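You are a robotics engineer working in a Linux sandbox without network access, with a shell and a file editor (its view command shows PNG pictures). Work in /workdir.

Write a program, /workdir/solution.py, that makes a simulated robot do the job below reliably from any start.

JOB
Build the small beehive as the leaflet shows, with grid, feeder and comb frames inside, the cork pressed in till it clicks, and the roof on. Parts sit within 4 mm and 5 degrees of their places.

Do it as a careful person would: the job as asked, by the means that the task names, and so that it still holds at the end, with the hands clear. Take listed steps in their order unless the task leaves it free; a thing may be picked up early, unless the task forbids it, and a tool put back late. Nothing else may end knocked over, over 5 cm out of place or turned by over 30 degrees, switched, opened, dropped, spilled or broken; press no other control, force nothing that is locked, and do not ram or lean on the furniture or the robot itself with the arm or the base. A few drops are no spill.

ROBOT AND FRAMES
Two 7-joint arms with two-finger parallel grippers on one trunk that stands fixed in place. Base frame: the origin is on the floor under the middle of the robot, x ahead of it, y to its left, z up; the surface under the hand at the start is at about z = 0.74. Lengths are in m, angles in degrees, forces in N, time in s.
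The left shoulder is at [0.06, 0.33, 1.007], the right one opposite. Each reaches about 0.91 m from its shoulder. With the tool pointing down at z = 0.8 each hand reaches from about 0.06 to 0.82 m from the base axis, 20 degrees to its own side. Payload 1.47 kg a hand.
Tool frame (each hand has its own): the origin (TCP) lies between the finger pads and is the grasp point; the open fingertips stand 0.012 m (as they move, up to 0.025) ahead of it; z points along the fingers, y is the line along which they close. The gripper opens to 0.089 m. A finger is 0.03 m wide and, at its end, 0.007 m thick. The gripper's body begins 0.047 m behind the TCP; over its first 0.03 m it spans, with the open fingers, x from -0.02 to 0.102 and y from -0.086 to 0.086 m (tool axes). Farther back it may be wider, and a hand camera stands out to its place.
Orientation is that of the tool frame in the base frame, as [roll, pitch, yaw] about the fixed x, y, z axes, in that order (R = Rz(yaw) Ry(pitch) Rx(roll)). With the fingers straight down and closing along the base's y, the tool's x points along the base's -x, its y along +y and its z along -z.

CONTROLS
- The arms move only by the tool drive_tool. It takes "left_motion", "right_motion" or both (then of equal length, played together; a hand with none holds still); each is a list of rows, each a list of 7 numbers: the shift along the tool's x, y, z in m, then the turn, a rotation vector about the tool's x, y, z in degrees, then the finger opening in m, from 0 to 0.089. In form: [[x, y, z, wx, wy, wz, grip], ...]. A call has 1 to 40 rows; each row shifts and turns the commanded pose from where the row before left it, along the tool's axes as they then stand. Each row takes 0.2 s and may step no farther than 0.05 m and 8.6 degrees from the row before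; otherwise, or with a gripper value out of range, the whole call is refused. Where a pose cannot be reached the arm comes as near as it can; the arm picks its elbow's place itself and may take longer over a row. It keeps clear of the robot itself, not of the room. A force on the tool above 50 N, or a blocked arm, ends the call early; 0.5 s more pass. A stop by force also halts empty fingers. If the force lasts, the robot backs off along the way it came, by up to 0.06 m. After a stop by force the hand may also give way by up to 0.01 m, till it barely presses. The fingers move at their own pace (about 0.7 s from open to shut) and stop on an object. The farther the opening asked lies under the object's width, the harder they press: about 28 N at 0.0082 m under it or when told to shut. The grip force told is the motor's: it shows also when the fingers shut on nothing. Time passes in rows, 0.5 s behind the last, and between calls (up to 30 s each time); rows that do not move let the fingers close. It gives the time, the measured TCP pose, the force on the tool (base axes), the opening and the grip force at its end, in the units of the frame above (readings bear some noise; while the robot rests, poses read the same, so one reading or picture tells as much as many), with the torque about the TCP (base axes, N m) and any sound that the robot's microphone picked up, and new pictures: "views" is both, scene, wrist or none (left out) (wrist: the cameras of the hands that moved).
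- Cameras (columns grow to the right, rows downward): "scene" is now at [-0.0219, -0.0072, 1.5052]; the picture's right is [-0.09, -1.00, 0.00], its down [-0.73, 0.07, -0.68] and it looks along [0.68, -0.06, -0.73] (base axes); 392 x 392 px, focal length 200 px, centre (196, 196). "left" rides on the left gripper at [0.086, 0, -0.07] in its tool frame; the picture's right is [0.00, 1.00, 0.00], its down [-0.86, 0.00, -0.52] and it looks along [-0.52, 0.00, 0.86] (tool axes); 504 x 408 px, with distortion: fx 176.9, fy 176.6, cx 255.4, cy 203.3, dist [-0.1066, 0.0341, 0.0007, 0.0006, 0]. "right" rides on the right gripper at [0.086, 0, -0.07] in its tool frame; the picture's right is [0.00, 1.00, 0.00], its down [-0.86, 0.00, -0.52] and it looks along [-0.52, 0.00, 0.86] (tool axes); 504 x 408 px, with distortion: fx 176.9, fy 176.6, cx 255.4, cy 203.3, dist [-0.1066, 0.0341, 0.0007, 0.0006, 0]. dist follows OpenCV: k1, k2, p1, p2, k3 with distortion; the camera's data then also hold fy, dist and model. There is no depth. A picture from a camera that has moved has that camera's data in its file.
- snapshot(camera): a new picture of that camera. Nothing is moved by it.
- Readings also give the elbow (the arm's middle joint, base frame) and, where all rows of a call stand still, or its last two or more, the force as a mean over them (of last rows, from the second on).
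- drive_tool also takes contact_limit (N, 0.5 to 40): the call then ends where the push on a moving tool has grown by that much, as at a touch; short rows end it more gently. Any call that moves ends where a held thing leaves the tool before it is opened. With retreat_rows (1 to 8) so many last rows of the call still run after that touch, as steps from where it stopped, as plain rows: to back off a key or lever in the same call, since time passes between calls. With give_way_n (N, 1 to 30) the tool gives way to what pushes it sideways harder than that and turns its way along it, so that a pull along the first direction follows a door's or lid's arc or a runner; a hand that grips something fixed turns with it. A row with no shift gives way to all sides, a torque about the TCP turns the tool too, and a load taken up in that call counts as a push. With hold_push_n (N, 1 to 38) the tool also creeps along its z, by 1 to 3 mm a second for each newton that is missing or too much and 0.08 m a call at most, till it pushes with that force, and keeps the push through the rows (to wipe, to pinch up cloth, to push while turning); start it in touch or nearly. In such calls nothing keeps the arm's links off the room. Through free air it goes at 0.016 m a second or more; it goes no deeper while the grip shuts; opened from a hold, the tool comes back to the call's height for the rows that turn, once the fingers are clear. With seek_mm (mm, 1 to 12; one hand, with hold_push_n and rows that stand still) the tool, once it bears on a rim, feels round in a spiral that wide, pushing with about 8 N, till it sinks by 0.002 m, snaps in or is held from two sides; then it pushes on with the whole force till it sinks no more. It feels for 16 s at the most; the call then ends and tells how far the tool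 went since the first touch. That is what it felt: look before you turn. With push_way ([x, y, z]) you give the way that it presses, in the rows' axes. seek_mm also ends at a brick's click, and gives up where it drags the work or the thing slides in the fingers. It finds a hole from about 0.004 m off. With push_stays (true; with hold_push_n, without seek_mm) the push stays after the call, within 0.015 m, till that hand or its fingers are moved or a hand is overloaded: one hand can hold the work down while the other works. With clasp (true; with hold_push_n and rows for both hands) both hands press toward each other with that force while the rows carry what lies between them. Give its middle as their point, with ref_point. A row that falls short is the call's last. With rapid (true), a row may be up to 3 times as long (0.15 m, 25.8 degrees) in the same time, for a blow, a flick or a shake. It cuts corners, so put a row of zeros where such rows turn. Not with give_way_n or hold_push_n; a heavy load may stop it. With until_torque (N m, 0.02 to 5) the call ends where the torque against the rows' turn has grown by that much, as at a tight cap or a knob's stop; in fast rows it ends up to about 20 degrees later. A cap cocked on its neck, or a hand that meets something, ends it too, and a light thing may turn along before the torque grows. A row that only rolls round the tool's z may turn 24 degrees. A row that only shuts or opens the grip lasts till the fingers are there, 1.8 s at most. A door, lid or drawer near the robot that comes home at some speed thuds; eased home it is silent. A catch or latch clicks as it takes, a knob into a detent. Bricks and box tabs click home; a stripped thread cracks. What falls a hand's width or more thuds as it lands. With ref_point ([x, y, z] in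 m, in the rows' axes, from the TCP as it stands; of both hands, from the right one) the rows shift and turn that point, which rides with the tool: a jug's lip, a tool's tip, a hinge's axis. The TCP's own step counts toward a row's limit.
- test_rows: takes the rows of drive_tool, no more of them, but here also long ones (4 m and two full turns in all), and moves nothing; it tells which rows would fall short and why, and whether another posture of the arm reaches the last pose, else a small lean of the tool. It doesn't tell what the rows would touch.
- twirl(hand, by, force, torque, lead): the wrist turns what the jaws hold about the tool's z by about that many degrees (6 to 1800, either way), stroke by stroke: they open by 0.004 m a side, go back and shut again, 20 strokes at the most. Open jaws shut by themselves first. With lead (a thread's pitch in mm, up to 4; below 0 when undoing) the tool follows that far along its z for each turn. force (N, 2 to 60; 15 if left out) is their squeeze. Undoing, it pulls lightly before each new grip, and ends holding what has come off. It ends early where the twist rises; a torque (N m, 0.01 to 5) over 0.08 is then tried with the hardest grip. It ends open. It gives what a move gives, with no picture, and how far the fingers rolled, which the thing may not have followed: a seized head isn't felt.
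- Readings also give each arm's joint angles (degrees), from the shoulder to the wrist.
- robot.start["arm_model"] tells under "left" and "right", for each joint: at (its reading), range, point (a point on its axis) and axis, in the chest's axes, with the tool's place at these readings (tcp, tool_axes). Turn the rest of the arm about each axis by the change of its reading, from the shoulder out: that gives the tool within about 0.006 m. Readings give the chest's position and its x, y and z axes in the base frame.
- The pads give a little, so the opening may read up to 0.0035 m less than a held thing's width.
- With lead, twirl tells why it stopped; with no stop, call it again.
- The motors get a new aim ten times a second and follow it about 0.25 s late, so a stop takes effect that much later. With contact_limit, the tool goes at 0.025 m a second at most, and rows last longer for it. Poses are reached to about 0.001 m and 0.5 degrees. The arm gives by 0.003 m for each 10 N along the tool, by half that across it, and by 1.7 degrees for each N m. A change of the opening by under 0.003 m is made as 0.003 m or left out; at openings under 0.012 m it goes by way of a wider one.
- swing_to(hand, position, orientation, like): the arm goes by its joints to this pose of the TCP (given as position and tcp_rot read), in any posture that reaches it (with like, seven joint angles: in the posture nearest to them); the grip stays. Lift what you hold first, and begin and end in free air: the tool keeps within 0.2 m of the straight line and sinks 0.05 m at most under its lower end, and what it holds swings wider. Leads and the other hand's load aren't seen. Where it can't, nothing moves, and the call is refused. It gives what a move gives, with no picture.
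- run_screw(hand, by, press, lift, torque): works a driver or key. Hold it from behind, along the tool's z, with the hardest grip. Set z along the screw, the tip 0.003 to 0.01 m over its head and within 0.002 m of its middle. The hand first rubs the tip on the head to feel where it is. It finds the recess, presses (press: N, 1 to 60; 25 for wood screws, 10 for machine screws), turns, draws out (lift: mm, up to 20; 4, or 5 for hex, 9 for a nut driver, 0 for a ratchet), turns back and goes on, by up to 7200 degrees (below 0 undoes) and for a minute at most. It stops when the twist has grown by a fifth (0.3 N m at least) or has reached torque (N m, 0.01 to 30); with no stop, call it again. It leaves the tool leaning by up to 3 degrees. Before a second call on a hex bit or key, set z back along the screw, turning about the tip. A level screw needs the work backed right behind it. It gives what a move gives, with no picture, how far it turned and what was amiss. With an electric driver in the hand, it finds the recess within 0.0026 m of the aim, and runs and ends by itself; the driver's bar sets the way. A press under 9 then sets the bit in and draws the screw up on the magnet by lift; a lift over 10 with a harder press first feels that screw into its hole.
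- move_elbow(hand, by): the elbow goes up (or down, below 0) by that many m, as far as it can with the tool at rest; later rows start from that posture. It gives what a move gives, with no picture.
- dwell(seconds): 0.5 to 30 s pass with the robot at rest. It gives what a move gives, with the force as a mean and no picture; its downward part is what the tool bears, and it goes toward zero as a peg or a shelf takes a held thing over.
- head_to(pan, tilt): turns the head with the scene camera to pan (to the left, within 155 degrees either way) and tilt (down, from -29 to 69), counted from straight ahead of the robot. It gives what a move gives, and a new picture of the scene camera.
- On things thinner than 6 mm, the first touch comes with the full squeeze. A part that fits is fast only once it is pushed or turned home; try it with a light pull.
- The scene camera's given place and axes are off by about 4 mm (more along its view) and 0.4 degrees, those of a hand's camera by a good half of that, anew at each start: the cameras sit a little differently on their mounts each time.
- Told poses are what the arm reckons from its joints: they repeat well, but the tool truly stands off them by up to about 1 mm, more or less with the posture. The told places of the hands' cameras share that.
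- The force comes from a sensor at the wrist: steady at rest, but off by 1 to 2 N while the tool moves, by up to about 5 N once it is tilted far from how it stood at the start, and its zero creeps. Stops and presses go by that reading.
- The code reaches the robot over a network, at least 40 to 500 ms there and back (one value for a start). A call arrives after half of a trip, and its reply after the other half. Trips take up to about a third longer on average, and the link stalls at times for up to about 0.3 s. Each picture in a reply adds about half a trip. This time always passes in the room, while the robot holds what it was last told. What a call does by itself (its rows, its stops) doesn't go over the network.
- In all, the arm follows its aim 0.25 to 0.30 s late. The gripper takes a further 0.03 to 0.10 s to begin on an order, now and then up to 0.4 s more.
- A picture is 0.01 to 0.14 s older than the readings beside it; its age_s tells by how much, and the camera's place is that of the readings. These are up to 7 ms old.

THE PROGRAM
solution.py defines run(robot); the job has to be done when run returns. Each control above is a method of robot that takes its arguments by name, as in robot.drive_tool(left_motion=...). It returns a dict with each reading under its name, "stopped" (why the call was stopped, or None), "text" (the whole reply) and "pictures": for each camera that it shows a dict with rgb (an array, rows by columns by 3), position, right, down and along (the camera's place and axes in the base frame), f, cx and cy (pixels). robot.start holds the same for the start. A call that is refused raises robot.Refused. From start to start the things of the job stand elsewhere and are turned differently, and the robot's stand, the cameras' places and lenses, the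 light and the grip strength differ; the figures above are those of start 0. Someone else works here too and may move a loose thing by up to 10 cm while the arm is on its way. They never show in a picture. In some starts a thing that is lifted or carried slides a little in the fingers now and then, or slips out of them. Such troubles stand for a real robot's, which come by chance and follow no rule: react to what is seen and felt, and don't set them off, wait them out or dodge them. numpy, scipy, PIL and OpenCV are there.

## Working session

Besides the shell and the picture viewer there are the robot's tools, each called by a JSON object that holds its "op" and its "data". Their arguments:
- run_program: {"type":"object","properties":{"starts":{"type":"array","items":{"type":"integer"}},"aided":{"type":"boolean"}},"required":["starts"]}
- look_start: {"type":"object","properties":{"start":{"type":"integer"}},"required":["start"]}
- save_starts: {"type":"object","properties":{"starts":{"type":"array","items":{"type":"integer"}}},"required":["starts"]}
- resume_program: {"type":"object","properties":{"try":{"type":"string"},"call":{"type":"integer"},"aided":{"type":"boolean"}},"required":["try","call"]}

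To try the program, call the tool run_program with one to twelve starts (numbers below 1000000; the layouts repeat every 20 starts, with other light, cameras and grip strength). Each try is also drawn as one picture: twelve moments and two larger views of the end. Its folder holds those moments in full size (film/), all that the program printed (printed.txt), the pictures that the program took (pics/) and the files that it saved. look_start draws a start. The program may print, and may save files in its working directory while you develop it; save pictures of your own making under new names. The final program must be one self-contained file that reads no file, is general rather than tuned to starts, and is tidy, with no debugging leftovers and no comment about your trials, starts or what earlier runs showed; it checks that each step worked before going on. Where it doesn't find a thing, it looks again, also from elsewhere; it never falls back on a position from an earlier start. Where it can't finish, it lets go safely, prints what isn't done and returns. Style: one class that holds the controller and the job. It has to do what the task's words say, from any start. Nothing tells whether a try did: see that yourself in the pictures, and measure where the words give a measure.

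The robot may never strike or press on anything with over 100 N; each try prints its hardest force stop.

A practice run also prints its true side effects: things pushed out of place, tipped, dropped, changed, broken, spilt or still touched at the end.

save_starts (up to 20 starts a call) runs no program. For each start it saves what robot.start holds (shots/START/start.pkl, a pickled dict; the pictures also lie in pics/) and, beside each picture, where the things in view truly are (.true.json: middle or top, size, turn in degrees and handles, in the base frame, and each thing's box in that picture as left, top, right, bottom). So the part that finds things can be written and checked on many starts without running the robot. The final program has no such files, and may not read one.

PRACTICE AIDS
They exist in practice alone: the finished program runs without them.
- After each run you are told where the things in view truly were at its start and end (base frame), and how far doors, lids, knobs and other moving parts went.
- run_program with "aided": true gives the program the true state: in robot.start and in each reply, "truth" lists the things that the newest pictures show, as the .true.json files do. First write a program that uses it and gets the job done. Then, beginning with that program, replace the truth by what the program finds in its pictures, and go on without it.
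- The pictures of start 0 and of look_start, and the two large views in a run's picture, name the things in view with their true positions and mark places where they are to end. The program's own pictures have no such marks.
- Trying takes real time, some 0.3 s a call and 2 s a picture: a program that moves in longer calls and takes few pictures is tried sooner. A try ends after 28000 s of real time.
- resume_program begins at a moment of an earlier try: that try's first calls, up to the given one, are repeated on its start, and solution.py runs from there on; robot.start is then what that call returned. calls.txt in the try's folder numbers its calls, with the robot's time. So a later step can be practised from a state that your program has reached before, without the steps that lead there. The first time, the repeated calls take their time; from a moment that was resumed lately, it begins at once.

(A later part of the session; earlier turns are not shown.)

```bash
cd /workdir && sed -n 1,330p src/p4_job.py
```

```text
# ------------------------------------------------------------------------------------------ job

# Places (x, y, yaw) from which the left hand looks over the table; the right one mirrors them.
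LOOKOUTS = (((0.42, 0.40, -45), (0.60, 0.36, -135), (0.58, 0.05, 135), (0.42, 0.02, 20),
             (0.42, 0.02, -70)),
            ((0.34, 0.10, 60), (0.52, 0.22, 90), (0.66, 0.22, 180), (0.52, 0.52, -90),
             (0.52, 0.52, 0)))
# The parts, already built in, that guide a part to its place.
GUIDES = {"grid": ["yellow wall", "blue wall"], "frame": ["yellow wall", "blue wall"],
          "gate": ["yellow wall"], "cork": ["cover"]}
# Shifts (mm, along and across the part) for one try after another at going in.
FEELERS = ((0, 0), (0, 0), (0, 0.9), (0, -0.9), (1.2, 0), (-1.2, 0), (1, 1.5), (-1, -1.5),
           (-1, 1.5), (1, -1.5))
# Roll (degrees), push and sinking (mm) of a hand that straddles a flat plate.
STRADDLE_WAY = ((8, 3, 0), (4, 4, 0), (0, 5, 0), (-3, 6, 0), (-6, 8, 2), (-8, 10, 4), (-4, 10, 6),
                (0, 10, 6), (0, 10, 0))


class Setback(Exception):
    """A step has not worked; the part is looked for anew and the step is done again."""


class Blocked(Setback):
    """An arm has not got to where it was sent."""


class HiveBuilder:
    def __init__(self, robot):
        self.robot = robot
        self.reading = robot.start
        self.opening = dict.fromkeys(HANDS, WIDE_OPEN)
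        self.mounts = {camera: np.eye(4) for camera in (*HANDS, "scene")}
        self.gains = {}
        self.table = None
        self.poses = {}
        self.held = {}
        self.built = []
        self.drawn = set()
        self.shunned = []
        self.hand_overs = 0
        self.sounds = ""

    # ---- moving

    def tool(self, hand):
        return (shift(*self.reading[f"{hand}_position"])
                @ turn("xyz", self.reading[f"{hand}_tcp_rot"]))

    def width(self, hand):
        return self.reading[f"{hand}_grip_width"]

    def call(self, control, **arguments):
        try:
            reply = getattr(self.robot, control)(**arguments)
        except self.robot.Refused as refusal:
            raise Blocked(f"{control} was refused: {refusal}") from refusal
        self.reading = {**self.reading, **reply}
        self.sounds += str(reply.get("heard", ""))
        for hand, (name, in_hand, width) in list(self.held.items()):
            if self.width(hand) < width / 2 or (
                    "left the tool" in (reply["stopped"] or "") and len(self.held) == 1):
                del self.held[hand]
                raise Setback(f"the {name} has left the fingers")
            self.locate(name, self.tool(hand) @ in_hand)

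    def rows(self, hand, poses):
        steps = [inverse(first) @ second for first, second in zip([self.tool(hand), *poses], poses)]
        return [np.r_[step[:3, 3], Rotation.from_matrix(step[:3, :3]).as_rotvec(degrees=True),
                      self.opening[hand]].round(6).tolist() for step in steps]

    def drive(self, hand, poses, step=0.045, **options):
        """Takes the tool through the poses; tells whether it got to the last one."""
        way = [pose for start, end in zip([self.tool(hand), *poses], poses)
               for pose in between(start, end, step)]
        for first in range(0, len(way), 40):
            leg = way[first:first + 40]
            self.call("drive_tool", **{f"{hand}_motion": self.rows(hand, leg)}, **options)
            if self.reading["stopped"] or distance(self.tool(hand), leg[-1]) > 0.006:
                return False
        return True

    def move(self, hand, *poses, step=0.02, **options):
        if not self.drive(hand, poses, step, **options):
            raise Blocked(f"the {hand} hand was held up")

    def set_fingers(self, hand, opening):
        self.opening[hand] = float(np.clip(opening, 0, WIDE_OPEN))
        self.drive(hand, [self.tool(hand)])

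    def rise(self, hand, height=CRUISE):
        """Up to a height, where an empty hand opens to clear its camera's view."""
        if self.tool(hand)[2, 3] < height - 0.02:
            self.move(hand, *climb(hand, self.tool(hand), height=height)[1:], step=0.045)
        if hand not in self.held and self.opening[hand] < WIDE_OPEN:
            self.set_fingers(hand, WIDE_OPEN)

    def swing(self, hand, goal):
        for pose in stages(hand, self.tool(hand), self.reading[f"{hand}_joint angles"], goal, 150):
            angles = Rotation.from_matrix(pose[:3, :3]).as_euler("xyz", degrees=True)
            self.call("swing_to", hand=hand, position=pose[:3, 3].tolist(), orientation=angles.tolist(),
                      like=np.clip(posture(hand, pose)["joints"], -174, 174).tolist())
            if distance(self.tool(hand), pose) > 0.01:
                raise Blocked(f"the {hand} arm was held up")

    def travel(self, hand, goal):
        """Up, across at cruising height (if need be by way of the side), and down."""
        way = climb(hand, goal)[::-1]
        self.rise(hand)
        try:
            self.swing(hand, way[0])
        except Blocked:
            self.withdraw(hand)
            self.swing(hand, parking(hand, posture(hand, way[0])["joints"][6], hand in self.held))
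            self.swing(hand, way[0])
        if distance(way[0], goal) > MM:
            self.move(hand, *way[1:], step=0.045)

    def ferry(self, hand, *stops):
        """Carries the held part to the last of the stops, low if the way is free."""
        way = low_route(hand, *self.held[hand][:2], [self.tool(hand), *stops], self.poses)
        if way is None or not self.drive(hand, way):
            self.travel(hand, stops[-1])
            return
        if np.abs(posture(hand, way[-1])["joints"] - self.reading[f"{hand}_joint angles"]).max() > 12:
            self.swing(hand, way[-1])
        self.move(hand, stops[-1])

    def withdraw(self, hand):
        goal = parking(hand, self.reading[f"{hand}_joint angles"][6], hand in self.held)
        self.rise(hand)
        if distance(self.tool(hand), goal) > 0.02:
            self.swing(hand, goal)

    def park(self, hand):
        """Takes a hand out to its side; if the other arm is in its way, that one goes first."""
        try:
            self.withdraw(hand)
        except Blocked:
            with contextlib.suppress(Blocked):
                self.withdraw(OTHER[hand])
            self.drive(hand, [self.tool(hand) @ shift(z=-0.03)], 0.01)
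            self.withdraw(hand)

    def clear_hands(self):
        for hand in HANDS:
            if hand not in self.held and not self.opening[hand]:
                self.set_fingers(hand, self.width(hand) + 0.008)
        for hand in sorted(HANDS, key=lambda side: (side in self.held, -self.tool(side)[2, 3])):
            self.park(hand)

    # ---- looking

    def view(self, camera):
        """The newest picture of a camera, corrected for its colour cast and its mount."""
        hands = [(self.tool(hand), hand_boxes(self.width(hand))[:-2 if hand == camera else None])
                 for hand in HANDS]
        view = make_view(camera, self.reading["pictures"][camera], hands, self.gains.get(camera, 1))
        return {**view, "pose": view["pose"] @ self.mounts[camera]}

    def look(self, *cameras):
        views = []
        for camera in cameras:
            self.call("snapshot", camera=camera)
            views.append(self.view(camera))
        return views

    def look_round(self, lookouts):
        self.clear_hands()
        self.call("head_to", pan=0, tilt=52)
        views = self.look("scene")
        for hand in HANDS:
            for x, y, yaw in () if hand in self.held else lookouts:
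                with contextlib.suppress(Blocked):
                    self.swing(hand, pointing_down(x, y * SIDE[hand], 1.0, yaw * SIDE[hand]))
                    views += self.look(hand)
            self.park(hand)
        return views

    def watch(self, hand, name, seat):
        """Brings a free hand's camera to bear on the part in the other hand, leaving that hand
        its way to the seat.  Gives the camera that watches."""
        other = OTHER[hand]
        way = climb(other, seat @ inverse(self.held[other][1]))
        goals = viewpoints(hand, name, self.poses, seat, self.tool(other), self.width(other))
        for goal in goals[:20:5]:
            with contextlib.suppress(Blocked):
                self.travel(hand, goal)
                self.call("test_rows", **{f"{other}_motion": self.rows(other, way)})
                if "other arm" not in self.reading["text"]:
                    return hand
        self.park(hand)
        return "scene"

    def riders(self, name):
        """The parts that stand in the hive or in the rack."""
        if name == "rack" and name in self.poses:
            return [part for part, slot in SLOTS.items() if part in self.poses
                    and distance(self.poses[part], self.poses[name] @ spot(*slot, 15)) < 0.012]
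        return self.built if name == "hive" else []

    def locate(self, name, pose):
        """Notes a thing's new pose; what stands in it has moved along."""
        self.poses.update({rider: pose @ inverse(self.poses[name]) @ self.poses[rider]
                           for rider in self.riders(name)})
        self.poses[name] = pose

    def freedom(self, name):
        """The things that move as one with this one, and how far off they may be."""
        pose = self.poses[name]
        for hand, (part, in_hand, width) in self.held.items():
            if part == name:
                twist, rock = 2 * (name in ("cover", "gate")), 3 * (width > 0.04)
                return [name], pads(self.tool(hand), width), spread(
                    (1.5, 0, 5), (rock + twist / 4, 0.8 if name == "cork" else 4, rock / 2 + twist))
        if pose[2, 2] > 0.99999:
            return [name, *self.riders(name)], pose, spread((4, 4, 0), (0, 0, 2.5))
        return [name], shift(*middle(name, pose)), spread((4, 4, 0.7), (1.5, 1.5, 5))

    def measure(self, levels, views, **loose):
        """Refines the poses of things, and tells whether the views bear each out to its level."""
        groups = [loose.get(name) or self.freedom(name) for name in levels]
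        slack = [([number], None, spread(1.5, 0.2) if number else spread(0.6, 0.15))
                 for number in range(len(views))]
        play = [([name], self.poses[name], spread((0.7, 0.3, 0), (0.1, 0, 0.1)))
                for name in ("yellow wall", "blue wall", "cover") if name in groups[0][0][1:]]
        poses = self.poses
        for name, group in zip(levels, groups):
            views, poses = refit(views, poses, name, [group, *slack * (group is groups[0])])
        views, poses, _ = fit_edges(views, poses, groups + slack + play, (3, 2, 1.5))
        if any(agreement(views, name, poses, LIKELY) < level for name, level in levels.items()):
            return False
        self.poses = poses
        for hand, (name, _, width) in self.held.items():
            self.held[hand] = name, inverse(self.tool(hand)) @ poses[name], width
        return True

    def find(self, name, views):
        """Confirms a thing where it was, or seeks it: upright, and failing that in any position."""
        former, riders = self.poses.get(name), self.riders(name)
        if former is not None and self.measure({name: CERTAIN}, views):
            return True
        known = without(self.poses, *riders)
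        score, pose = 0.0, former
        if former is not None:
            score = agreement(views, name, self.poses) * support(name, known)
        for upright in (False,) if name == "gate" or name in SLOTS else (True, False):
            if score < CERTAIN and (upright or name in PLACES):
                found = search(views, name, known, upright)
                if found[0] > score + (0.12 if score > SURE and not upright else 0):
                    score, pose = found
        if score > SURE:
            self.locate(name, right_way_up(name, pose, former))
        return score > SURE

    def calibrate(self, views):
        """Finds how the cameras truly sit, from how things stand in many views."""
        loose = [([number for number, view in enumerate(views) if view["camera"] == camera], None,
                  spread(3, 0.4)) for camera in self.mounts]
        loose += [([number], None, spread(0.3, 0.03)) for number in range(len(views))]
        loose += [self.freedom(name) for name in self.poses if name not in ("leaflet", "gate")]
        views[:], self.poses, moves = fit_edges(views, self.poses, loose, (8, 6, 4, 3, 2, 2))
        self.mounts = {camera: mount @ move for (camera, mount), move in zip(self.mounts.items(), moves)}

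    def survey(self):
        """Finds all things from scratch, calibrating the cameras on the way."""
        self.gains = {camera: white_balance(self.view(camera)) for camera in self.mounts}
        for lookouts in LOOKOUTS:
            views, self.poses = self.look_round(lookouts), {}
            if self.find("hive", views):
                self.calibrate(views)
            if self.find("panels", views):
                rack = self.poses["rack"] = self.poses.pop("panels")
                self.poses.update({name: rack @ spot(x, y, 15) for name, (x, y) in SLOTS.items()})
            for name in ("leaflet", "roof", "cover", "feeder", "cork", "gate"):
                self.find(name, views)
            self.calibrate(views)
            self.table = table_places(views, [evidence(view, {}) for view in views], 0.02)
            if {"hive", "rack", "leaflet"} <= set(self.poses):
                break
        if not {"hive", "rack"} <= set(self.poses):
            raise Setback("the hive floor or the rack is not to be seen")

    def look_again(self, wanted):
        """Brings all poses up to date, till the hive and the wanted part have been seen."""
        held = [name for name, _, _ in self.held.values()]
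        for lookouts in LOOKOUTS:
            views = self.look_round(lookouts)
            names = [name for name in ("hive", "rack", "leaflet", *PLACES)
                     if name not in (*self.built, *held)]
            missing = [name for name in sorted(names, key=wanted.__eq__)
                       if not self.find(name, views)]
            if "hive" not in missing and wanted not in missing:
                return
        raise Setback(f"the hive or the {wanted} is not to be seen")

    # ---- handling

    def take(self, name, grip):
        """Closes a hand on a part, which lies free or is held by the other hand."""
        hand, planned, views = grip.hand, self.poses[name], []

        def aim(back):
            return self.poses[name] @ grip.pose @ leaned(grip.lean) @ shift(z=-back)

        def check():
            views[:] = views * (has_fallen(planned) and not self.held) + self.look(*self.held, hand)
            if not self.measure({name: SURE}, views):
                raise Setback(f"the {name} is not where it was")
            if not self.held and (distance(planned @ grip.pose, aim(0)) > 0.012
                                  or angle_between(planned, self.poses[name]) > 12):
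                raise Setback(f"the {name} has moved")

        self.travel(hand, aim(0.11) if self.held else perch(hand, aim(0.05), self.poses))
        check()
        self.set_fingers(hand, grip.width + allowance(grip.lean))
        self.move(hand, within_reach(hand, aim(0.05)), step=0.01)
        check()
        if grip.width > STRADDLE:
            self.straddle(hand, aim(0), np.sign(grip.pose[2, 1]))
        else:
            if self.drive(hand, [aim(0)], 0.02, contact_limit=6) and grip.width > 0.07:
                self.drive(hand, [shift(z=-0.008) @ aim(0)], MM, contact_limit=3)
                self.drive(hand, [shift(z=0.002) @ self.tool(hand)])
            if (inverse(self.tool(hand)) @ aim(0))[2, 3] > 3 * MM:
                raise Blocked(f"the fingers have met something on their way to the {name}")
        self.set_fingers(hand, 0)
        if abs(grip.lean) == SCOOP:
            self.move(hand, shift(z=0.6 * model(name)["size"].max()) @ self.tool(hand), step=0.006)
        if not -0.004 < self.width(hand) - grip.width < 0.002:
            raise Setback(f"the fingers have missed the {name}")
```

```bash
cd /workdir && sed -n 330,600p src/p4_job.py
```

```text
            raise Setback(f"the fingers have missed the {name}")
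        self.held[hand] = name, inverse(grip.pose), self.width(hand)

    def straddle(self, hand, goal, side):
        """Gets the fingers round a flat plate that is as wide as they open: one goes down beside
        it and pushes it along, and the other is pressed down over the far edge."""
        self.move(hand, shift(z=0.02) @ rolled(goal, side, 8, -5))
        self.drive(hand, [rolled(goal, side, 8, -5)], 0.003, contact_limit=8)
        self.drive(hand, [shift(z=-sink * MM) @ rolled(goal, side, angle, push)
                          for angle, push, sink in STRADDLE_WAY], 0.0015)

    def let_go(self, hand, back):
        """Opens the fingers a little and draws them off along `back`."""
        self.held.pop(hand, None)
        self.set_fingers(hand, self.width(hand) + 0.008)
        self.move(hand, shift(*back) @ self.tool(hand), step=0.008)

    def draw_nearer(self, name):
        """Slides the hive floor or the rack a little toward the robot by one of its posts."""
        grip = post_grip(name, self.poses)
        if grip is None:
            raise Setback(f"the {name} is out of reach")
        self.park(OTHER[grip.hand])
        self.take(name, grip)
        self.move(grip.hand, DRAW @ self.tool(grip.hand), step=0.003)
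        self.drawn.add(name)
        self.let_go(grip.hand, 0.05 * UP)

    def rake(self, name):
        """Drags a fallen part into the open, with the shut fingers pressed on it."""
        plan = plan_rake(name, self.poses, self.table, self.shunned)
        if plan is None:
            raise Setback(f"there is no way to fetch the {name}")
        hand, tool, drag = plan
        self.shunned.append(tool)
        self.park(OTHER[hand])
        self.travel(hand, perch(hand, shift(z=0.04) @ tool, self.poses))
        self.set_fingers(hand, 0)
        self.move(hand, tool, contact_limit=6)
        self.drive(hand, [shift(z=-0.02) @ tool], 0.002, contact_limit=5)
        self.drive(hand, [drag @ self.tool(hand)], 0.004, hold_push_n=8,
                   push_way=(-tool[2, :3]).tolist())
        self.drive(hand, [shift(z=0.06) @ self.tool(hand)], 0.01)
        self.poses[name] = drag @ self.poses[name]

    def pick_up(self, name, grip):
        self.park(OTHER[grip.hand])
        self.shunned.append(self.poses[name] @ grip.pose)
        self.take(name, grip)
        self.move(grip.hand, shift(z=0.015) @ self.tool(grip.hand), contact_limit=15)
        self.shunned.pop()
        self.hand_overs = 0
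        self.rise(grip.hand, carrying_height(name, self.tool(grip.hand), inverse(grip.pose)))

    def hand_over(self, name, giver, taker):
        """Passes a part on, away from the hive and the table's edge."""
        poses, costs = meetings(giver, taker, MEETING_PLACES)
        costs -= 30 * elbow_room(MEETING_PLACES, self.table,
                                 without(self.poses, "rack", *PLACES))[:, None]
        self.ferry(giver.hand, poses.reshape(-1, 4, 4)[costs.argmin()] @ giver.pose)
        self.take(name, taker)
        if giver.width > STRADDLE:
            del self.held[giver.hand]
            self.set_fingers(giver.hand, WIDE_OPEN)
            self.drive(giver.hand, [rolled(self.tool(giver.hand), -np.sign(giver.pose[2, 1]), 12, push)
                                    for push in (0, -4)], 0.002)
        self.let_go(giver.hand, -0.11 * self.tool(giver.hand)[:3, 2])
        self.park(giver.hand)

    def seat(self, name, place):
        """Where a part has to go, given how the parts that guide it truly stand."""
        hive = self.poses["hive"]
        points = [apply(inverse(hive) @ self.poses[guide], np.array([place[0, 3], 0, 0.04]))
                  - apply(PLACES[guide], np.array([place[0, 3], 0, 0.04]))
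                  for guide in GUIDES.get(kind(name), [])] or [np.zeros(3)]
        skew = np.degrees((points[0][0] - points[-1][0]) / 0.124)
        return hive @ shift(*np.mean(points, axis=0)[:2]) @ place @ turn("z", skew)

    def sight(self, name, cameras, level):
        """Measures the hive and the held part."""
        if not self.measure({"hive": SURE, name: level}, self.look(*cameras)):
            raise Setback(f"the {name} or the hive is not where it should be")

    def lower(self, hand, name, seat):
        """Lets a part down till it touches, slowly at each opening."""
        height = (self.poses[name][2, 3] - seat[2, 3]) / MM
        way = []
        while height > -12:
            height -= np.clip(min(abs(height - mark) for mark in [0, *ENTRIES[kind(name)]]) - 2, 1, 5)
            way.append(above(name, seat, height * MM) @ inverse(self.held[hand][1]))
        self.drive(hand, way, contact_limit=6 if "wall" in name else 4)

    def carry(self, hand, pose):
        """Brings the held part to a pose nearby, unless it touches something first."""
        self.drive(hand, [pose @ inverse(self.held[hand][1])], 0.005, contact_limit=5)

    def in_place(self, name, place, slack=1.0):
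        off = inverse(self.seat(name, place)) @ self.poses[name]
        aside = length(middle(name, off)[:2] - model(name)["middle"][:2])
        if name == "cork":
            return self.clicked() or max(aside, off[2, 3]) < 3.6 * MM * slack
        return (aside < 3 * MM * slack and off[2, 3] < 2.5 * MM * slack
                and angle_between(np.eye(4), off) < 2.5 * slack)

    def clicked(self):
        return "snap" in self.sounds or "click" in self.sounds

    def press_cork(self, hand, seat):
        """Presses on the cork with the shut fingers till it clicks."""
        tools = np.array([pointing_down(*apply(seat, 0.026 * UP), yaw) for yaw in range(0, 360, 15)]
                         ) @ shift(z=-fingertip(0))
        tools = np.vstack([tools @ shift(z=0.025) @ turn("y", lean) @ shift(z=-0.025)
                           for lean in (0, 10, -10)])
        tool = tools[np.argmin(strain(hand, tools) + tilt(tools) / 3
                               + [angle_between(self.tool(hand), tool) / 90 for tool in tools])]
        self.move(hand, shift(z=0.02) @ tool)
        self.set_fingers(hand, 0)
        self.move(hand, shift(z=0.003) @ tool)
        self.drive(hand, [shift(z=-0.028) @ tool], 0.85 * MM, contact_limit=40)
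        self.drive(hand, [shift(z=0.04) @ tool], 0.01)
        self.set_fingers(hand, 0.04)
        if not self.clicked():
            raise Setback("the cork has not clicked")

    def put_in(self, name, hand, place):
        def ends():
            seat = self.seat(name, place)
            return np.array([seat, hover(name, seat)]) @ inverse(self.held[hand][1])

        stops = [within_reach(hand, shift(z=0.012) @ ends()[1])]
        if name == "gate":
            stops.insert(0, round_the_corner(self.poses, stops[0], ends()[1] @ self.held[hand][1]))
        self.ferry(hand, *stops)
        cameras = [hand, self.watch(OTHER[hand], name, self.seat(name, place))]
        self.sight(name, cameras, SURE)
        self.sounds = ""
        height = entry = ENTRIES[kind(name)][0] * MM
        for along, across in FEELERS:
            if strain(hand, ends(), margin=2 * MM).max() == np.inf:
                raise Setback(f"the {name} has shifted too far in the fingers")
            seat = self.seat(name, place) @ spot(along, across, 0)
            self.carry(hand, above(name, seat, height + 7 * MM))
            self.carry(hand, above(name, seat, height + 4 * MM))
            self.lower(hand, name, seat)
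            felt_home = self.in_place(name, place)
            self.sight(name, cameras, LIKELY)
            if self.in_place(name, place, slack=2 if felt_home else 1):
                break
            foot = model(name)["corners"] * [1, 1, 0]
            height = min(apply(inverse(seat) @ self.poses[name], foot)[:, 2].max(), entry)
            self.move(hand, shift(z=0.005) @ self.tool(hand))
        else:
            raise Setback(f"the {name} does not go in")
        self.let_go(hand, 0.05 * UP)
        seat = self.poses[name] = self.seat(name, place)
        if name == "cork" and not self.clicked():
            self.press_cork(hand, seat)
        seen = self.measure({"hive": SURE, name: LIKELY}, self.look(*cameras),
                            **{name: ([name], seat, spread(1, (0.2, 0.7, 0.5)))})
        self.park(OTHER[hand])
        if not seen or not self.in_place(name, place, slack=1.5):
            raise Setback(f"the {name} has not stayed in its place")

    def set_down(self, hand):
        """Puts the held part down on the freest piece of table nearby."""
        name, tool = self.held[hand][0], self.tool(hand)
        others = without(self.poses, name)
        foot = np.append(middle(name, self.poses[name])[:2],
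                         apply(self.poses[name], model(name)["corners"])[:, 2].min() - 0.02)
        tools = np.array([shift(*place - foot) @ tool for place in self.table])
        room = np.minimum(clearance(tools, hand_boxes(WIDE_OPEN), opaque(others)) + 0.08,
                          elbow_room(self.table, self.table, others))
        self.travel(hand, tools[np.argmin(strain(hand, tools) - 50 * np.minimum(room, 0.15)
                                          + length(self.table - foot))])
        self.carry(hand, shift(z=-0.045) @ self.poses[name])
        self.let_go(hand, 0.05 * UP)

    # ---- the job

    def choose(self, step):
        """The loose part for this step (one that lies in the hive comes first), the grip to pick
        it up with if there is any, and which of hive floor and rack have to be drawn nearer."""
        names = [name for name in self.poses if kind(name) == kind(step) and name not in self.built]
        if not names:
            raise Setback(f"the {step} has not been seen")
        hive = self.poses["hive"], bounds(model("hive")["cores"])
        names = [name for name in names
                 if gap(self.poses[name], model(name)["cores"], *hive)[0] < 2 * MM] or names
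        names.sort(key=lambda name: not has_fallen(self.poses[name]))
        least, best = np.inf, (names[0], None, ())
        for bases in ((), ("hive",), ("rack",), ("rack", "hive")):
            effort = len(bases) * (20 if has_fallen(self.poses[names[0]]) else 6)
            if least < effort or self.drawn.intersection(bases):
                continue
            moved = {name: DRAW @ pose for base in bases for name, pose in self.poses.items()
                     if name == base or stands_on(name, base, self.poses)}
            for name in names:
                plan = plan_move(name, {**self.poses, **moved}, PLACES[step], shunned=self.shunned)
                if plan.cost + effort < least:
                    least, best = plan.cost + effort, (name, plan.grips[0], bases)
        return best

    def fetch(self, name, grip, bases):
        """Picks a part up, or does the next thing that is needed for that."""
        if bases:
            self.draw_nearer(bases[0])
            self.look_again(name)
        elif grip:
            self.pick_up(name, grip)
        else:
            self.rake(name)
            raise Setback(f"the {name} lay where it could not be gripped")

    def deliver(self, name, place):
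        """Hands the held part over as often as it takes, and puts it in."""
        while True:
            (hand, (_, in_hand, width)), = self.held.items()
            plan = plan_move(name, self.poses, place, Grip(hand, inverse(in_hand), width, 0))
            if len(plan.grips) == 1:
                return self.put_in(name, hand, plan.place)
            if not plan.grips or self.hand_overs >= 3:
                self.set_down(hand)
                raise Setback(f"the {name} has to be picked up anew")
            self.hand_overs += 1
            self.hand_over(name, *plan.grips)

    def is_home(self, name, place):
        return not self.held and (name != "cork" or self.clicked()) and any(
            self.in_place(name, place @ turn("z", twin), slack=1.3)
            for twin in TWINS.get(kind(name), [0]))

    def install(self, step):
        """Does one step of the leaflet, starting over after each setback."""
        name, place, troubles = step, PLACES[step], collections.Counter()
        while sum(troubles.values()) < 12 and max(troubles.values(), default=0) < 4:
            try:
                if troubles:
                    self.look_again(name)
                if not (troubles and self.is_home(name, place)):
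                    while not self.held:
                        name, grip, bases = self.choose(step)
                        self.fetch(name, grip, bases)
                    self.deliver(name, place)
                self.built.append(name)
                return
            except Setback as trouble:
                print(f"Setback: {trouble}.")
                troubles[str(trouble)] += 1
        raise Setback(f"the {step} could not be built in")

    def run(self):
        try:
            self.survey()
            for step in list(PLACES)[len(self.built):]:
                self.install(step)
            print("The hive is built.")
        except Setback as trouble:
            print(f"Stopped: {trouble}. Not done: {', '.join(list(PLACES)[len(self.built):])}.")
        for hand in list(self.held):
            with contextlib.suppress(Setback):
                self.set_down(hand)
        with contextlib.suppress(Setback):
            self.clear_hands()


def run(robot):
    HiveBuilder(robot).run()
```

```bash
cd /workdir && cat src/p2_vision.py
```

```text
# --------------------------------------------------------------------------------------- vision

# Typical values and spreads of log(red / green), log(green / blue) and log(brightest channel).
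COLOURS = {
    "blue": ((-0.38, -0.26, 4.5), (0.12, 0.12, 0.5)),
    "comb": ((0.44, 1.08, 4.75), (0.1, 0.25, 0.35)),
    "cork": ((0.33, 0.45, 5.05), (0.07, 0.08, 0.45)),
    "green": ((-0.65, 0.62, 4.7), (0.2, 0.2, 0.55)),
    "lath": ((0.11, 0.3, 5.3), (0.08, 0.12, 0.35)),
    "metal": ((0.2, 0.35, 4.3), (0.15, 0.25, 0.5)),
    "pine": ((0.18, 0.42, 5.1), (0.08, 0.12, 0.4)),
    "ply": ((0.24, 0.47, 5.3), (0.06, 0.07, 0.22)),
    "red": ((1.1, 0.29, 4.7), (0.3, 0.2, 0.55)),
    "roofing": ((-0.31, 0.53, 4.4), (0.08, 0.11, 0.5)),
    "walnut": ((0.3, 0.3, 4.6), (0.06, 0.08, 0.42)),
    "white": ((0.06, 0.15, 5.1), (0.07, 0.09, 0.35)),
    "yellow": ((0.26, 1.02, 5.1), (0.09, 0.2, 0.35)),
    "table": ((-0.04, 0.03, 4.2), (0.035, 0.03, 0.32)),
    "fingers": ((0.0, 0.08, 3.0), (0.1, 0.1, 0.4)),
    "plaster": ((-0.04, 0.2, 4.75), (0.03, 0.035, 0.3)),
    "tiles": ((0.52, 0.36, 4.4), (0.08, 0.08, 0.5)),
}
# Glossy faces that are turned up to the light look paler.
LIT_COLOURS = {
    "blue": ((-0.3, -0.26, 5.15), (0.12, 0.1, 0.25)),
    "comb": ((0.16, 0.65, 5.45), (0.08, 0.28, 0.15)),
    "green": ((-0.48, 0.45, 5.2), (0.14, 0.13, 0.22)),
    "red": ((0.7, 0.18, 5.25), (0.2, 0.08, 0.22)),
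    "white": ((0.02, 0.06, 5.45), (0.04, 0.05, 0.17)),
    "yellow": ((0.14, 0.75, 5.4), (0.07, 0.2, 0.16)),
}
TABLE_GREY = np.array([53.1, 55.7, 53.9])
WIDE_SPAN = 10
# Levels of agreement between a thing's model and the pictures.
LIKELY, SURE, CERTAIN = 0.3, 0.45, 0.65
SIDES = [turn("x", angle) for angle in (0, 90, 180, 270)] + [turn("y", 90), turn("y", 270)]

Match = collections.namedtuple("Match", "merit score pose")


def make_view(camera, picture, hands, gains=1):
    """A picture with its lens, its told camera pose and the hands that may hide things in it."""
    left, _, right = np.linalg.svd(
        np.column_stack([picture["right"], picture["down"], picture["along"]]))
    told = shift(*picture["position"])
    told[:3, :3] = left @ right
    image = cv2.GaussianBlur(np.float32(picture["rgb"] * gains), (0, 0), 0.6)
    return {"camera": camera, "pose": told, "hands": hands, "image": image,
            "likeness": likeness(image),
            "focal": np.array([picture["f"], picture.get("fy", picture["f"])]),
            "centre": np.array([picture["cx"], picture["cy"]]) - 0.5,
            "distortion": picture.get("dist", np.zeros(5))}


def project(view, points):
    """Pixels of points in the base frame; what lies behind the camera falls far outside."""
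    local = (points - view["pose"][:3, 3]) @ view["pose"][:3, :3]
    depth = np.maximum(local[..., 2], 0.002)
    x, y = local[..., 0] / depth, local[..., 1] / depth
    k1, k2, p1, p2, k3 = view["distortion"]
    square = np.minimum(x * x + y * y, 4.0)
    radial = 1 + square * (k1 + square * (k2 + square * k3))
    radial += 2 * (p1 * np.clip(y, -2, 2) + p2 * np.clip(x, -2, 2))
    return (np.stack([x * radial + p2 * square, y * radial + p1 * square], axis=-1)
            * view["focal"] + view["centre"])


def in_picture(view, pixels, border=5):
    return ((pixels > border) & (pixels < np.array(view["image"].shape[1::-1]) - border)).all(-1)


def sample(image, pixels):
    flat = pixels.reshape(len(pixels), -1, 2).astype(np.float32)
    values = cv2.remap(image, flat, None, cv2.INTER_CUBIC, borderMode=cv2.BORDER_REPLICATE)
    return values.reshape(pixels.shape[:-1] + image.shape[2:])


def opaque(poses):
    return [(pose, model(name)["cores"]) for name, pose in poses.items()]


def visible(view, points, poses):
    shown = in_picture(view, project(view, points))
    shown[shown] = ~hidden(view["pose"][:3, 3], points[shown], opaque(poses) + view["hands"])
    return shown


def white_balance(view):
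    """The gains that give the table, which fills most of the view ahead, its usual grey."""
    points = np.stack(np.meshgrid(np.arange(0.42, 0.8, 0.01), np.arange(-0.6, 0.6, 0.01), [TABLE]),
                      axis=-1).reshape(-1, 3)
    logs = np.log(TABLE_GREY / np.maximum(sample(view["image"], project(view, points)), 1))
    shown, gains = visible(view, points, {}), np.zeros(3)
    for width in (0.5, 0.3, 0.2, 0.2):
        off = (logs - gains) / width
        weights = shown * np.exp(-(off.mean(1) ** 2 + 25 * off.var(1)) / 2)
        gains = weights @ logs / (weights.sum() + 1)
    return np.exp(gains - 0.4 * gains.mean())


def visible_edges(view, name, poses):
    """The numbers of a thing's edge points that this view should show."""
    edges = model(name)["edges"]
    points = apply(poses[name], edges[:, 0] + 0.3 * MM * (edges[:, 2] + edges[:, 3]))
    towards = unit(apply(inverse(poses[name]), view["pose"][:3, 3]) - edges[:, :1])
    slants, rounded = (towards * edges[:, 2:]).sum(2), dot(edges[:, 2], edges[:, 3])[:, 0] > 0.5
    facing = np.flatnonzero(np.where(rounded, slants.prod(1) < 0, slants.max(1) > 0.12))
    return facing[visible(view, points[facing], poses)]


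def colour_steps(view, name, pose, shown, span):
    """Seeks steps in colour across a thing's edges, up to `span` pixels (at least 1 mm each) away.

    Gives the edge points, how their pixels move across the edge as they move and, for every half
    pixel, the exact distance and the weight of a step there.  A step counts less where edges
    crowd, and where the thing's faces beside it are not of their colour.
    """
    edges = model(name)["edges"][shown] @ pose[:3, :3].T
    points = edges[:, 0] + pose[:3, 3]
    pixels = project(view, points)
    motion = (project(view, points[:, None] + 1e-5 * np.eye(3)) - pixels[:, None]) / 1e-5
    along = unit(np.einsum("ni,nij->nj", edges[:, 1], motion))
    across = along[:, ::-1] * [1, -1]
    slopes = np.einsum("nij,nj->ni", motion, across)
    coarse = np.maximum(length(slopes) * MM, 1)[:, None]
    across, slopes = across * coarse, slopes / coarse
    offsets = np.arange(-span - 1, span + 1.1, 0.5)
    lines = pixels[:, None] + offsets[:, None] * across[:, None]
    profile = sum(sample(view["image"], lines + side * along[:, None]) for side in (-1, 0, 1)) / 3
    steps = length(profile[:, 2:] - profile[:, :-2])
    before, step, after = steps[:, :-2], steps[:, 1:-1], steps[:, 2:]
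    refined = np.clip((before - after) / np.minimum(before - 2 * step + after, -1e-6) / 4, -0.5, 0.5)
    outward = 1.5 * across * np.sign(dot(slopes, edges[:, 2] + edges[:, 3]))
    inner, outer = (lookup(view["likeness"], layers(model(name)["edge materials"][shown])[:, None],
                           lines[:, 2:-2] + side * outward[:, None]) > -0.9 for side in (-1, 1))
    on_outline = (dot((view["pose"][:3, 3] - points)[:, None], edges[:, 2:]) < 0).any(1)
    suits = inner & (outer | on_outline)
    crowd = np.exp(-cdist(pixels, pixels, "sqeuclidean").clip(0, 200) / 8).sum(1, keepdims=True)
    weights = np.clip((step - 6) / 24, 0, 1) * (step > before) * (step >= after)
    return points, slopes, offsets[2:-2] + refined, weights * np.where(suits, 2, 0.7) / crowd


def levers(frame, points, slopes):
    """How the pixels move for shifts along and turns about the axes of a frame."""
    return np.hstack([slopes @ frame[:3, :3],
                      np.cross(points - frame[:3, 3], slopes) @ frame[:3, :3]])


def best_leap(rows, weights, state, group):
    """The state that brings most edges onto steps, from many random moves of one group."""
    random, centre = np.random.default_rng(len(rows)), weights.shape[1] // 2
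    states = np.tile(state, (120, 1))
    states[1:, 6 * group:6 * group + 6] += random.normal(size=(119, 6)) * random.gamma(2, 0.6, (119, 1))
    apart = np.subtract.outer(*[np.arange(weights.shape[1]) / 2] * 2)
    trust = weights.max(1) + 1e-3
    solver = np.linalg.solve(rows.T * trust @ rows + np.eye(len(state)), rows.T * trust)

    def at_edges(table):
        moves = np.rint(2 * (states - state) @ rows.T).astype(int)
        return table[np.arange(len(rows)), np.clip(centre + moves, 0, 2 * centre)]

    for blur in (2, 1.2, 0.7):
        near = np.exp(-(apart / blur) ** 2 / 2)
        pull = weights @ (near * apart) / (weights @ near + 0.1 * trust[:, None])
        for _ in range(4):
            states = (states @ rows.T + at_edges(pull)) @ solver.T
    return states[np.argmax(at_edges(weights @ near).sum(1) - 4 * np.log1p(states ** 2).sum(1))]


def fit_edges(views, poses, loose, spans):
    """Moves things and views until the things' edges lie on those in the views.

    `loose` lists (members, frame, spread): names of things and numbers of views that move as
    one, and how far they may be off along and about the axes of that frame, or else each of its
    own.  Each span is one round; wide ones look for the best match.  Returns the new views and
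    poses, and each group's move.
    """
    names = [name for name in poses if any(name in group[0] for group in loose)]
    spreads = np.concatenate([group[2] for group in loose])
    state, shown = np.zeros(len(spreads)), {}

    def moved():
        now = {**poses, **{number: view["pose"] for number, view in enumerate(views)}}
        moves = [nudge(step) for step in (state * spreads).reshape(-1, 6)]
        for (members, frame, _), move in zip(loose, moves):
            for member in members:
                about = now[member] if frame is None else frame
                now[member] = about @ move @ inverse(about) @ now[member]
        return [{**view, "pose": now.pop(number)} for number, view in enumerate(views)], now, moves

    for round_number, span in enumerate(spans):
        (posed, now, _), found = moved(), []
        for (number, view), name in itertools.product(enumerate(posed), names):
            if round_number % 3 == 0 or spans[round_number - 1] >= WIDE_SPAN:
                shown[number, name] = visible_edges(view, name, now)
            if len(shown[number, name]):
                points, slopes, *steps = colour_steps(view, name, now[name], shown[number, name], span)
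                rows = np.zeros((len(points), len(loose), 6))
                for group, (members, frame, _) in enumerate(loose):
                    sign = (name in members) - (number in members)
                    if sign:
                        rows[:, group] = sign * levers(view["pose"] if frame is None else frame,
                                                       points, slopes)
                found.append((rows.reshape(len(points), -1) * spreads, *steps))
        if not found:
            break
        rows, misses, weights = (np.vstack(column) for column in zip(*found))
        if span >= WIDE_SPAN:
            state = best_leap(rows, weights, state, 0)
            continue
        best = np.arange(len(rows)), (weights * np.exp(-(misses / span) ** 2)).argmax(1)
        wanted = misses[best] + rows @ state
        for scale in (span / 2, span / 3, span / 5, span / 5):
            weighted = rows.T * weights[best] / (1 + ((wanted - rows @ state) / scale) ** 2)
            state = np.linalg.solve(weighted @ rows + np.eye(len(state)), weighted @ wanted)
    return moved()


def spread(shifts, turns):
    """How far a pose may be off, from millimetres and degrees."""
    return np.append(np.broadcast_to(shifts, 3) * MM, np.radians(np.broadcast_to(turns, 3)))


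def likeness(image):
    """For each material and pixel, from -1 to 1, how well the colour suits the material."""
    logs = np.log(np.maximum(image, 0) + 12)
    features = [logs[..., 0] - logs[..., 1], logs[..., 1] - logs[..., 2], logs.max(2)]
    misfit, lit = (np.array([sum(((feature - mean) / width) ** 2 / 2 + float(np.log(width / 0.15))
                                 for feature, mean, width in zip(features, *colour))
                             for colour in colours.values()]) for colours in (COLOURS, LIT_COLOURS))
    misfit[layers(LIT_COLOURS)] = np.minimum(misfit[layers(LIT_COLOURS)], lit)
    return np.clip(1.5 - (misfit - np.minimum(misfit.min(0), 6)) / 1.5, -1, 1).astype(np.float16)


def layers(materials):
    return np.array([list(COLOURS).index(material) for material in materials])


def lookup(table, layer, pixels):
    """The entries of a stack of pictures at the nearest pixels."""
    pixels = np.clip(pixels + 0.5, 0, np.array(table.shape[:0:-1]) - 1).astype(int)
    return table[layer, pixels[..., 1], pixels[..., 0]]


def outline(view, pose, boxes):
    """The pixels that a body covers."""
    mask = np.zeros(view["image"].shape[:2], np.uint8)
    points = corners(boxes)
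    points = ((points[:, :, None] + points[:, None]) / 2).reshape(len(boxes), -1, 3)
    for pixels in np.clip(project(view, apply(pose, points)), -9000, 9000):
        if in_picture(view, pixels, -40).any():
            cv2.fillConvexPoly(mask, cv2.convexHull(np.round(pixels).astype(np.int32)), 1)
    return cv2.dilate(mask, np.ones((3, 3))) > 0


def evidence(view, known):
    """The likeness, less what the hands hide and what the known things explain as well."""
    like = view["likeness"]
    explained = np.full(like.shape[1:], -1, like.dtype)
    for name, pose in known.items():
        layer = layers(model(name)["materials"])
        for index in set(layer):
            covered = outline(view, pose, model(name)["boxes"][layer == index])
            explained[covered] = np.maximum(explained[covered],
                                            1 if name == "leaflet" else like[index][covered])
    gain = np.where(explained > np.maximum(like - 0.4, -0.5), np.minimum(like, 0) / 4, like)
    for body in view["hands"]:
        gain[:, outline(view, *body)] = 0
    gain[:, [0, -1]] = gain[:, :, [0, -1]] = 0
    return gain


def colour_scores(views, gains, name, poses, count=None):
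    """For each pose, the area (m^2) over which the thing would show in its own colours."""
    points, normals, owner, area = model(name)["skin"]
    layer = layers(model(name)["materials"])[owner[:count]]
    turned = poses[:, :3, :3].transpose(0, 2, 1)
    points, normals = points[:count] @ turned + poses[:, None, :3, 3], normals[:count] @ turned
    scores = np.zeros(len(poses))
    for view, gain in zip(views, gains):
        facing = np.maximum((unit(view["pose"][:3, 3] - points) * normals).sum(2), 0)
        scores += (facing * lookup(gain, layer, project(view, points))).sum(1)
    return scores * area


def agreement(views, name, poses, unseen=0.0):
    """From 0 to 1, how well the views bear out a thing's pose; `unseen` if they hardly show it."""
    found = expected = 0.0
    colours = []
    points, normals, owner, _ = model(name)["skin"]
    points = apply(poses[name], points + 0.3 * MM * normals)
    layer = layers(model(name)["materials"])[owner]
    for view in views:
        edges = visible_edges(view, name, poses)
        if len(edges):
            _, _, misses, weights = colour_steps(view, name, poses[name], edges, 1)
            found += ((np.abs(misses) < 1.1) & (weights > 0.03)).any(1).sum()
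            expected += len(edges)
        facing = (unit(view["pose"][:3, 3] - points) * (normals @ poses[name][:3, :3].T)).sum(1)
        shown = (facing > 0.2) & visible(view, points, poses)
        colours.extend(lookup(view["likeness"], layer, project(view, points))[shown] > -0.9)
    if expected < 15 or len(colours) < 3:
        return unseen
    return found / expected * np.clip(np.mean(colours) / 0.7, 0.5, 1)


def support(name, poses):
    """From 0 to 1, how well a thing rests on the others: neither sunk into them nor afloat."""
    room = clearance(poses[name], model(name)["cores"], opaque(without(poses, name)) + [TABLE_TOP])
    return np.interp(min(*room, poses[name][2, 3] - TABLE) / MM, (-20, -4, 5, 20), (0.4, 1, 1, 0.4))


def refit(views, poses, name, loose):
    """Fits a thing nearby, unless the views bear it out better farther off, or slid along z."""
    (_, frame, freedom), best = loose[0], (-1.0, views, poses)
    for slide, *spans in ((0, 4), (0, WIDE_SPAN), (0, 2 * WIDE_SPAN, WIDE_SPAN), (2, WIDE_SPAN),
                          (4, WIDE_SPAN)):
        if slide and (best[0] > 0.8 or not freedom[2]):
            break
        start = shift(*frame[:3, 2] * slide * freedom[2]) @ poses[name]
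        fitted = fit_edges(views, {**poses, name: start}, loose, (*spans, 2))[:2]
        score = agreement(fitted[0], name, fitted[1])
        if score > best[0] + 0.03:
            best = score, *fitted
    return best[1:]


def scatter(name, poses, count, shifts, degrees, upright, random):
    """`count` poses about each of the given ones, the first unchanged, none under the table."""
    steps = random.normal(size=(len(poses), count, 6)) * np.repeat([shifts, np.radians(degrees)], 3)
    steps[:, 0] = 0
    steps = steps.reshape(-1, 6) * ([1, 1, 0, 0, 0, 1] if upright else 1)
    poses, centre = np.repeat(poses, count, axis=0), model(name)["middle"]
    middles = poses[:, :3, :3] @ centre + poses[:, :3, 3] + steps[:, :3]
    poses[:, :3, :3] = Rotation.from_rotvec(steps[:, 3:]).as_matrix() @ poses[:, :3, :3]
    poses[:, :3, 3] = middles - poses[:, :3, :3] @ centre
    if not upright:
        lowest = (poses[:, 2, :3] @ model(name)["corners"].T).min(1)
        poses[:, 2, 3] = np.maximum(poses[:, 2, 3], TABLE - lowest)
    return poses


def table_places(views, gains, step):
    """A grid of points over as much of the table as the views show."""
    grid = np.stack(np.meshgrid(np.arange(0.18, 1.1, step), np.arange(-0.8, 0.8, step), [TABLE]),
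                    axis=-1)[:, :, 0]
    votes = sum(sample(gain[layers(["table"])[0]].astype(np.float32), project(view, grid))
                for view, gain in zip(views, gains))
    bare = cv2.morphologyEx(np.uint8(votes > 0.5), cv2.MORPH_OPEN,
                            np.ones((int(0.05 / step) | 1,) * 2))
    if bare.any():
        cv2.fillConvexPoly(bare, cv2.convexHull(cv2.findNonZero(bare)), 1)
    return grid[bare > 0]


def likely_spots(views, gains, name, upright, near, random):
    """The few places on the table with most of a thing's colours about them, rather `near`."""
    size = np.sort(model(name)["size"])[1]
    places = table_places(views, gains, np.clip(size / 4, 0.008, 0.025))
    poses = np.tile(turn("x", -30 if name == "leaflet" else 0), (len(places), 1, 1))
    poses[:, :3, 3] = places
    if not upright:
        poses = np.vstack([shift(z=height) @ poses for height in (0, 0.05, 0.11)])
    tries = int(np.clip(size / 0.012, 1, 16))
    tried = scatter(name, poses, tries, 0, 180, upright, random)
    scores = np.concatenate([colour_scores(views, gains, name, chunk, 32)
                             for chunk in np.array_split(tried, len(tried) // 4000 + 1)])
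    scores = scores.reshape(-1, tries).mean(1)
    for pose in near:
        scores *= 1 + 3 * np.exp(-(length(poses[:, :3, 3] - pose[:3, 3]) / 0.12) ** 2)
    for _ in range(6):
        best = poses[scores.argmax()]
        yield best
        scores[length(poses[:, :2, 3] - best[:2, 3]) < max(0.7 * size, 0.05)] = -1


def landing(name, pose, known):
    """Where a part first touches something if it sinks straight down."""
    poses = np.array([shift(z=-drop) for drop in np.arange(0, 0.5, 0.002)]) @ pose
    return poses[np.argmax(clearance(poses, model(name)["cores"], opaque(known) + [TABLE_TOP]) < MM)]


def resting(name, pose):
    """The part on the table, on those faces of its hull that are most nearly turned down."""
    normals = np.unique(ConvexHull(model(name)["corners"]).equations[:, :3].round(2), axis=0)
    normals, centre = unit(normals) @ pose[:3, :3].T, shift(*middle(name, pose))
    for normal in normals[np.argsort(normals[:, 2])[:3]]:
        tipping = nudge([0, 0, 0.02, *unit(np.cross([0, 0, 1], normal)) * np.arccos(-normal[2])])
        yield landing(name, centre @ tipping @ inverse(centre) @ pose, {})


def first_guesses(name, start, upright, random):
    """Many poses about a spot; of a thing that may have fallen, half lie level on some side."""
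    size, centre = np.sort(model(name)["size"])[1], shift(*model(name)["middle"])
    poses = scatter(name, start[None], 1500, size / 4, 180, upright, random)
    if upright:
        return poses
    level = scatter(name, start @ centre @ SIDES @ inverse(centre), 250, size / 4, 180, True, random)
    level[:, 2, 3] += random.uniform(-0.08, 0.02, len(level))
    return np.vstack([poses, scatter(name, level, 1, 0, 0, False, random)])


def search(views, name, known, upright):
    """Finds a thing on the table.  Gives its agreement and its pose."""
    random = np.random.default_rng(int(views[0]["image"].sum()))
    former, known = known.get(name), without(known, name)
    gains = [evidence(view, known) for view in views]
    size = np.sort(model(name)["size"])[1]
    lenient = [np.maximum(gain, -0.1) for gain in gains]
    stray = max(5, size ** 2 / MM / 2)
    freedom = spread((stray, stray, 0), (0, 0, 5)) if upright else spread(stray, 10)
    spans = (3 * WIDE_SPAN, 2 * WIDE_SPAN, 3, 2) if size > 0.12 else (5, 3, 2)
    centre = shift(*model(name)["skin"][0].mean(0))
    if name == "leaflet":
        variants = np.array([shift(x=x) for x in (0, -0.1, 0.1)])
    else:
        variants = centre @ [turn("z", yaw) @ side for side in SIDES[:1 if upright else 6]
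                             for yaw in range(0, 360, 180 if upright else 90)] @ inverse(centre)

    def climb(poses, scales, count=24):
        for scale in scales:
            tried = scatter(name, poses, count, scale * size / 5, scale * 20, upright, random)
            scores = (colour_scores(views, lenient, name, tried, 96) if scale > 0.6
                      else colour_scores(views, gains, name, tried)).reshape(-1, count)
            poses = tried.reshape(-1, count, 4, 4)[np.arange(len(scores)), scores.argmax(1)]
        return poses[np.argsort(-scores.max(1))]

    def fit(pose, *leaps):
        _, fitted, _ = fit_edges(views, {**known, name: pose},
                                 [([name], shift(*middle(name, pose)), freedom)], leaps + spans)
        score = agreement(views, name, fitted) * support(name, fitted)
        return Match(score ** 3 * colour_scores(views, gains, name, fitted[name][None])[0],
                     score, fitted[name])

    def best_of(*matches):
        return max(matches, key=lambda match: match.merit)

    below = [] if upright or former is None else [landing(name, former, known)]
    best = best_of(Match(0.0, 0.0, None), *(fit(pose, WIDE_SPAN) for pose in below))
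    for start in itertools.chain(below, likely_spots(views, lenient, name, upright, below, random)):
        poses = first_guesses(name, start, upright, random)
        poses = poses[np.argsort(-colour_scores(views, lenient, name, poses, 96))]
        poses = climb(poses[:6 if upright else 16], (1, 1, 0.7, 0.5, 0.3))
        poses = climb(np.vstack([poses[0] @ variants, poses[1:3]]), (0.6, 0.6, 0.4))
        match = best_of(*map(fit, climb(poses[:7], (0.3, 0.2, 0.15, 0.1, 0.05))))
        if not upright and match.score > LIKELY:
            match = best_of(match, *(fit(match.pose @ other, WIDE_SPAN) for other in lookalikes(name)))
            match = best_of(match, *map(fit, resting(name, match.pose)))
        best = best_of(best, match)
        if best.score > CERTAIN:
            break
    return best.score, best.pose


def lookalikes(name):
    """The turns that leave a part's outline much as it is."""
    thin, _, long = ("xyz"[axis] for axis in np.argsort(model(name)["size"]))
    centre = shift(z=model(name)["middle"][2])
    return [centre @ turn(thin + long, angles) @ inverse(centre)
            for angles in itertools.product((0, 90, 180, 270), (0, 180))]


def flipped(name, pose, axis):
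    """A part turned over within its outline."""
    centre = shift(z=model(name)["middle"][2])
    return pose @ centre @ turn(axis, 180) @ inverse(centre)


def right_way_up(name, pose, former):
    """A plate that looks the same upside down has its foot low, and near where it came down."""
    if kind(name) not in ("white wall", "grid"):
        return pose
    return min(pose, flipped(name, pose, "x"),
               key=lambda way: length((way - former)[:2, 3]) + 3 * way[2, 3])
```

```bash
cd /workdir && ls && ls runs | tail -30 && ls shots | head -30 && cat shots/0/pics/000_scene.true.json 2>/dev/null | head -60; grep -rl "leant" runs/*/printed.txt runs/*/log.txt 2>/dev/null
```

```text
dev
pics
runs
shots
solution.py
src
start0
view
019_start6
020_start0
020_start10
020_start11
020_start2
020_start3
020_start4
020_start5
020_start7
020_start8
020_start9
021_start6
022_start1
022_start12
022_start13
022_start14
022_start6
023_start15
023_start16
023_start17
023_start18
023_start19
024_start11
024_start3
024_start8
024_start9
025_start3
025_start8
025_start9
026_start8
0
1
10
11
12
13
14
15
16
17
18
19
2
3
4
5
6
7
8
9
{"time_s": 0.0, "things": [{"name": "hive floor", "centre": [0.59, -0.112, 0.807], "size": [0.23, 0.18, 0.135], "yaw": 76.0, "tilt": 0, "foot_top_z": [0.74, 0.875], "box": [178, 179, 234, 227]}, {"name": "yellow hive wall", "centre": [0.601, 0.184, 0.8], "size": [0.189, 0.02, 0.09], "yaw": -100.0, "tilt": 0, "foot_top_z": [0.755, 0.845], "box": [123, 196, 165, 211]}, {"name": "blue hive wall", "centre": [0.663, 0.173, 0.8], "size": [0.189, 0.013, 0.09], "yaw": -100.0, "tilt": 0, "foot_top_z": [0.755, 0.845], "box": [126, 186, 167, 200]}, {"name": "white hive wall", "centre": [0.552, 0.308, 0.8], "size": [0.11, 0.008, 0.09], "yaw": -100.0, "tilt": 0,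 "foot_top_z": [0.755, 0.845], "box": [99, 207, 129, 221]}, {"name": "white hive wall", "centre": [0.527, 0.162, 0.8], "size": [0.11, 0.008, 0.09], "yaw": -100.0, "tilt": 0, "foot_top_z": [0.755, 0.845], "box": [133, 209, 161, 223]}, {"name": "red queen grid", "centre": [0.487, 0.319, 0.799], "size": [0.114, 0.006, 0.089], "yaw": -100.0, "tilt": 0, "foot_top_z": [0.755, 0.844], "box": [92, 219, 125, 234]}, {"name": "comb frame", "centre": [0.462, 0.173, 0.796], "size": [0.132, 0.016, 0.082], "yaw": -100.0, "tilt": 0, "foot_top_z": [0.755, 0.837], "box": [125, 221, 158, 236]}, {"name": "comb frame", "centre": [0.422, 0.33, 0.796], "size": [0.132, 0.016, 0.082], "yaw": -100.0, "tilt": 0, "foot_top_z": [0.755, 0.837], "box": [82, 233, 120, 248]}, {"name": "comb frame", "centre": [0.397, 0.184, 0.796], "size": [0.132, 0.016, 0.082], "yaw": -100.0, "tilt": 0, "foot_top_z": [0.755, 0.837], "box": [120, 235, 155, 250]}, {"name": "green entrance gate", "centre": [0.732, 0.336, 0.754], "size": [0.044, 0.024, 0.066], "yaw": -83.0, "tilt": 50, "foot_top_z": [0.724, 0.785]}, {"name": "bee feeder", "centre": [0.392, -0.117, 0.782], "size": [0.054, 0.094, 0.084], "yaw": -176.0, "tilt": 0, "foot_top_z": [0.74, 0.824], "box": [202, 230, 227, 252]}, {"name": "inner cover", "centre": [0.4, -0.442, 0.753], "size": [0.212, 0.132, 0.026], "yaw": -92.0, "tilt": 0, "foot_top_z": [0.74, 0.766], "box": [260, 224, 317, 253]}, {"name": "hive roof", "centre": [0.613, -0.436, 0.775], "size": [0.25, 0.17, 0.07], "yaw": -85.0, "tilt": 0, "foot_top_z": [0.74, 0.81], "box": [241, 181, 305, 218]}, {"name": "cork", "centre": [0.409, -0.238, 0.752], "size": [0.029, 0.029, 0.024], "yaw": 71.0, "tilt": 0, "foot_top_z": [0.74, 0.764], "box": [238, 234, 245, 242]}, {"name": "panel board", "centre": [0.54, 0.235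, 0.771], "size": [0.3, 0.33, 0.063], "yaw": -100.0, "tilt": 0, "foot_top_z": [0.74, 0.803], "box": [86, 194, 172, 259]}]}runs/014_start4/log.txt
runs/026_start8/log.txt
```

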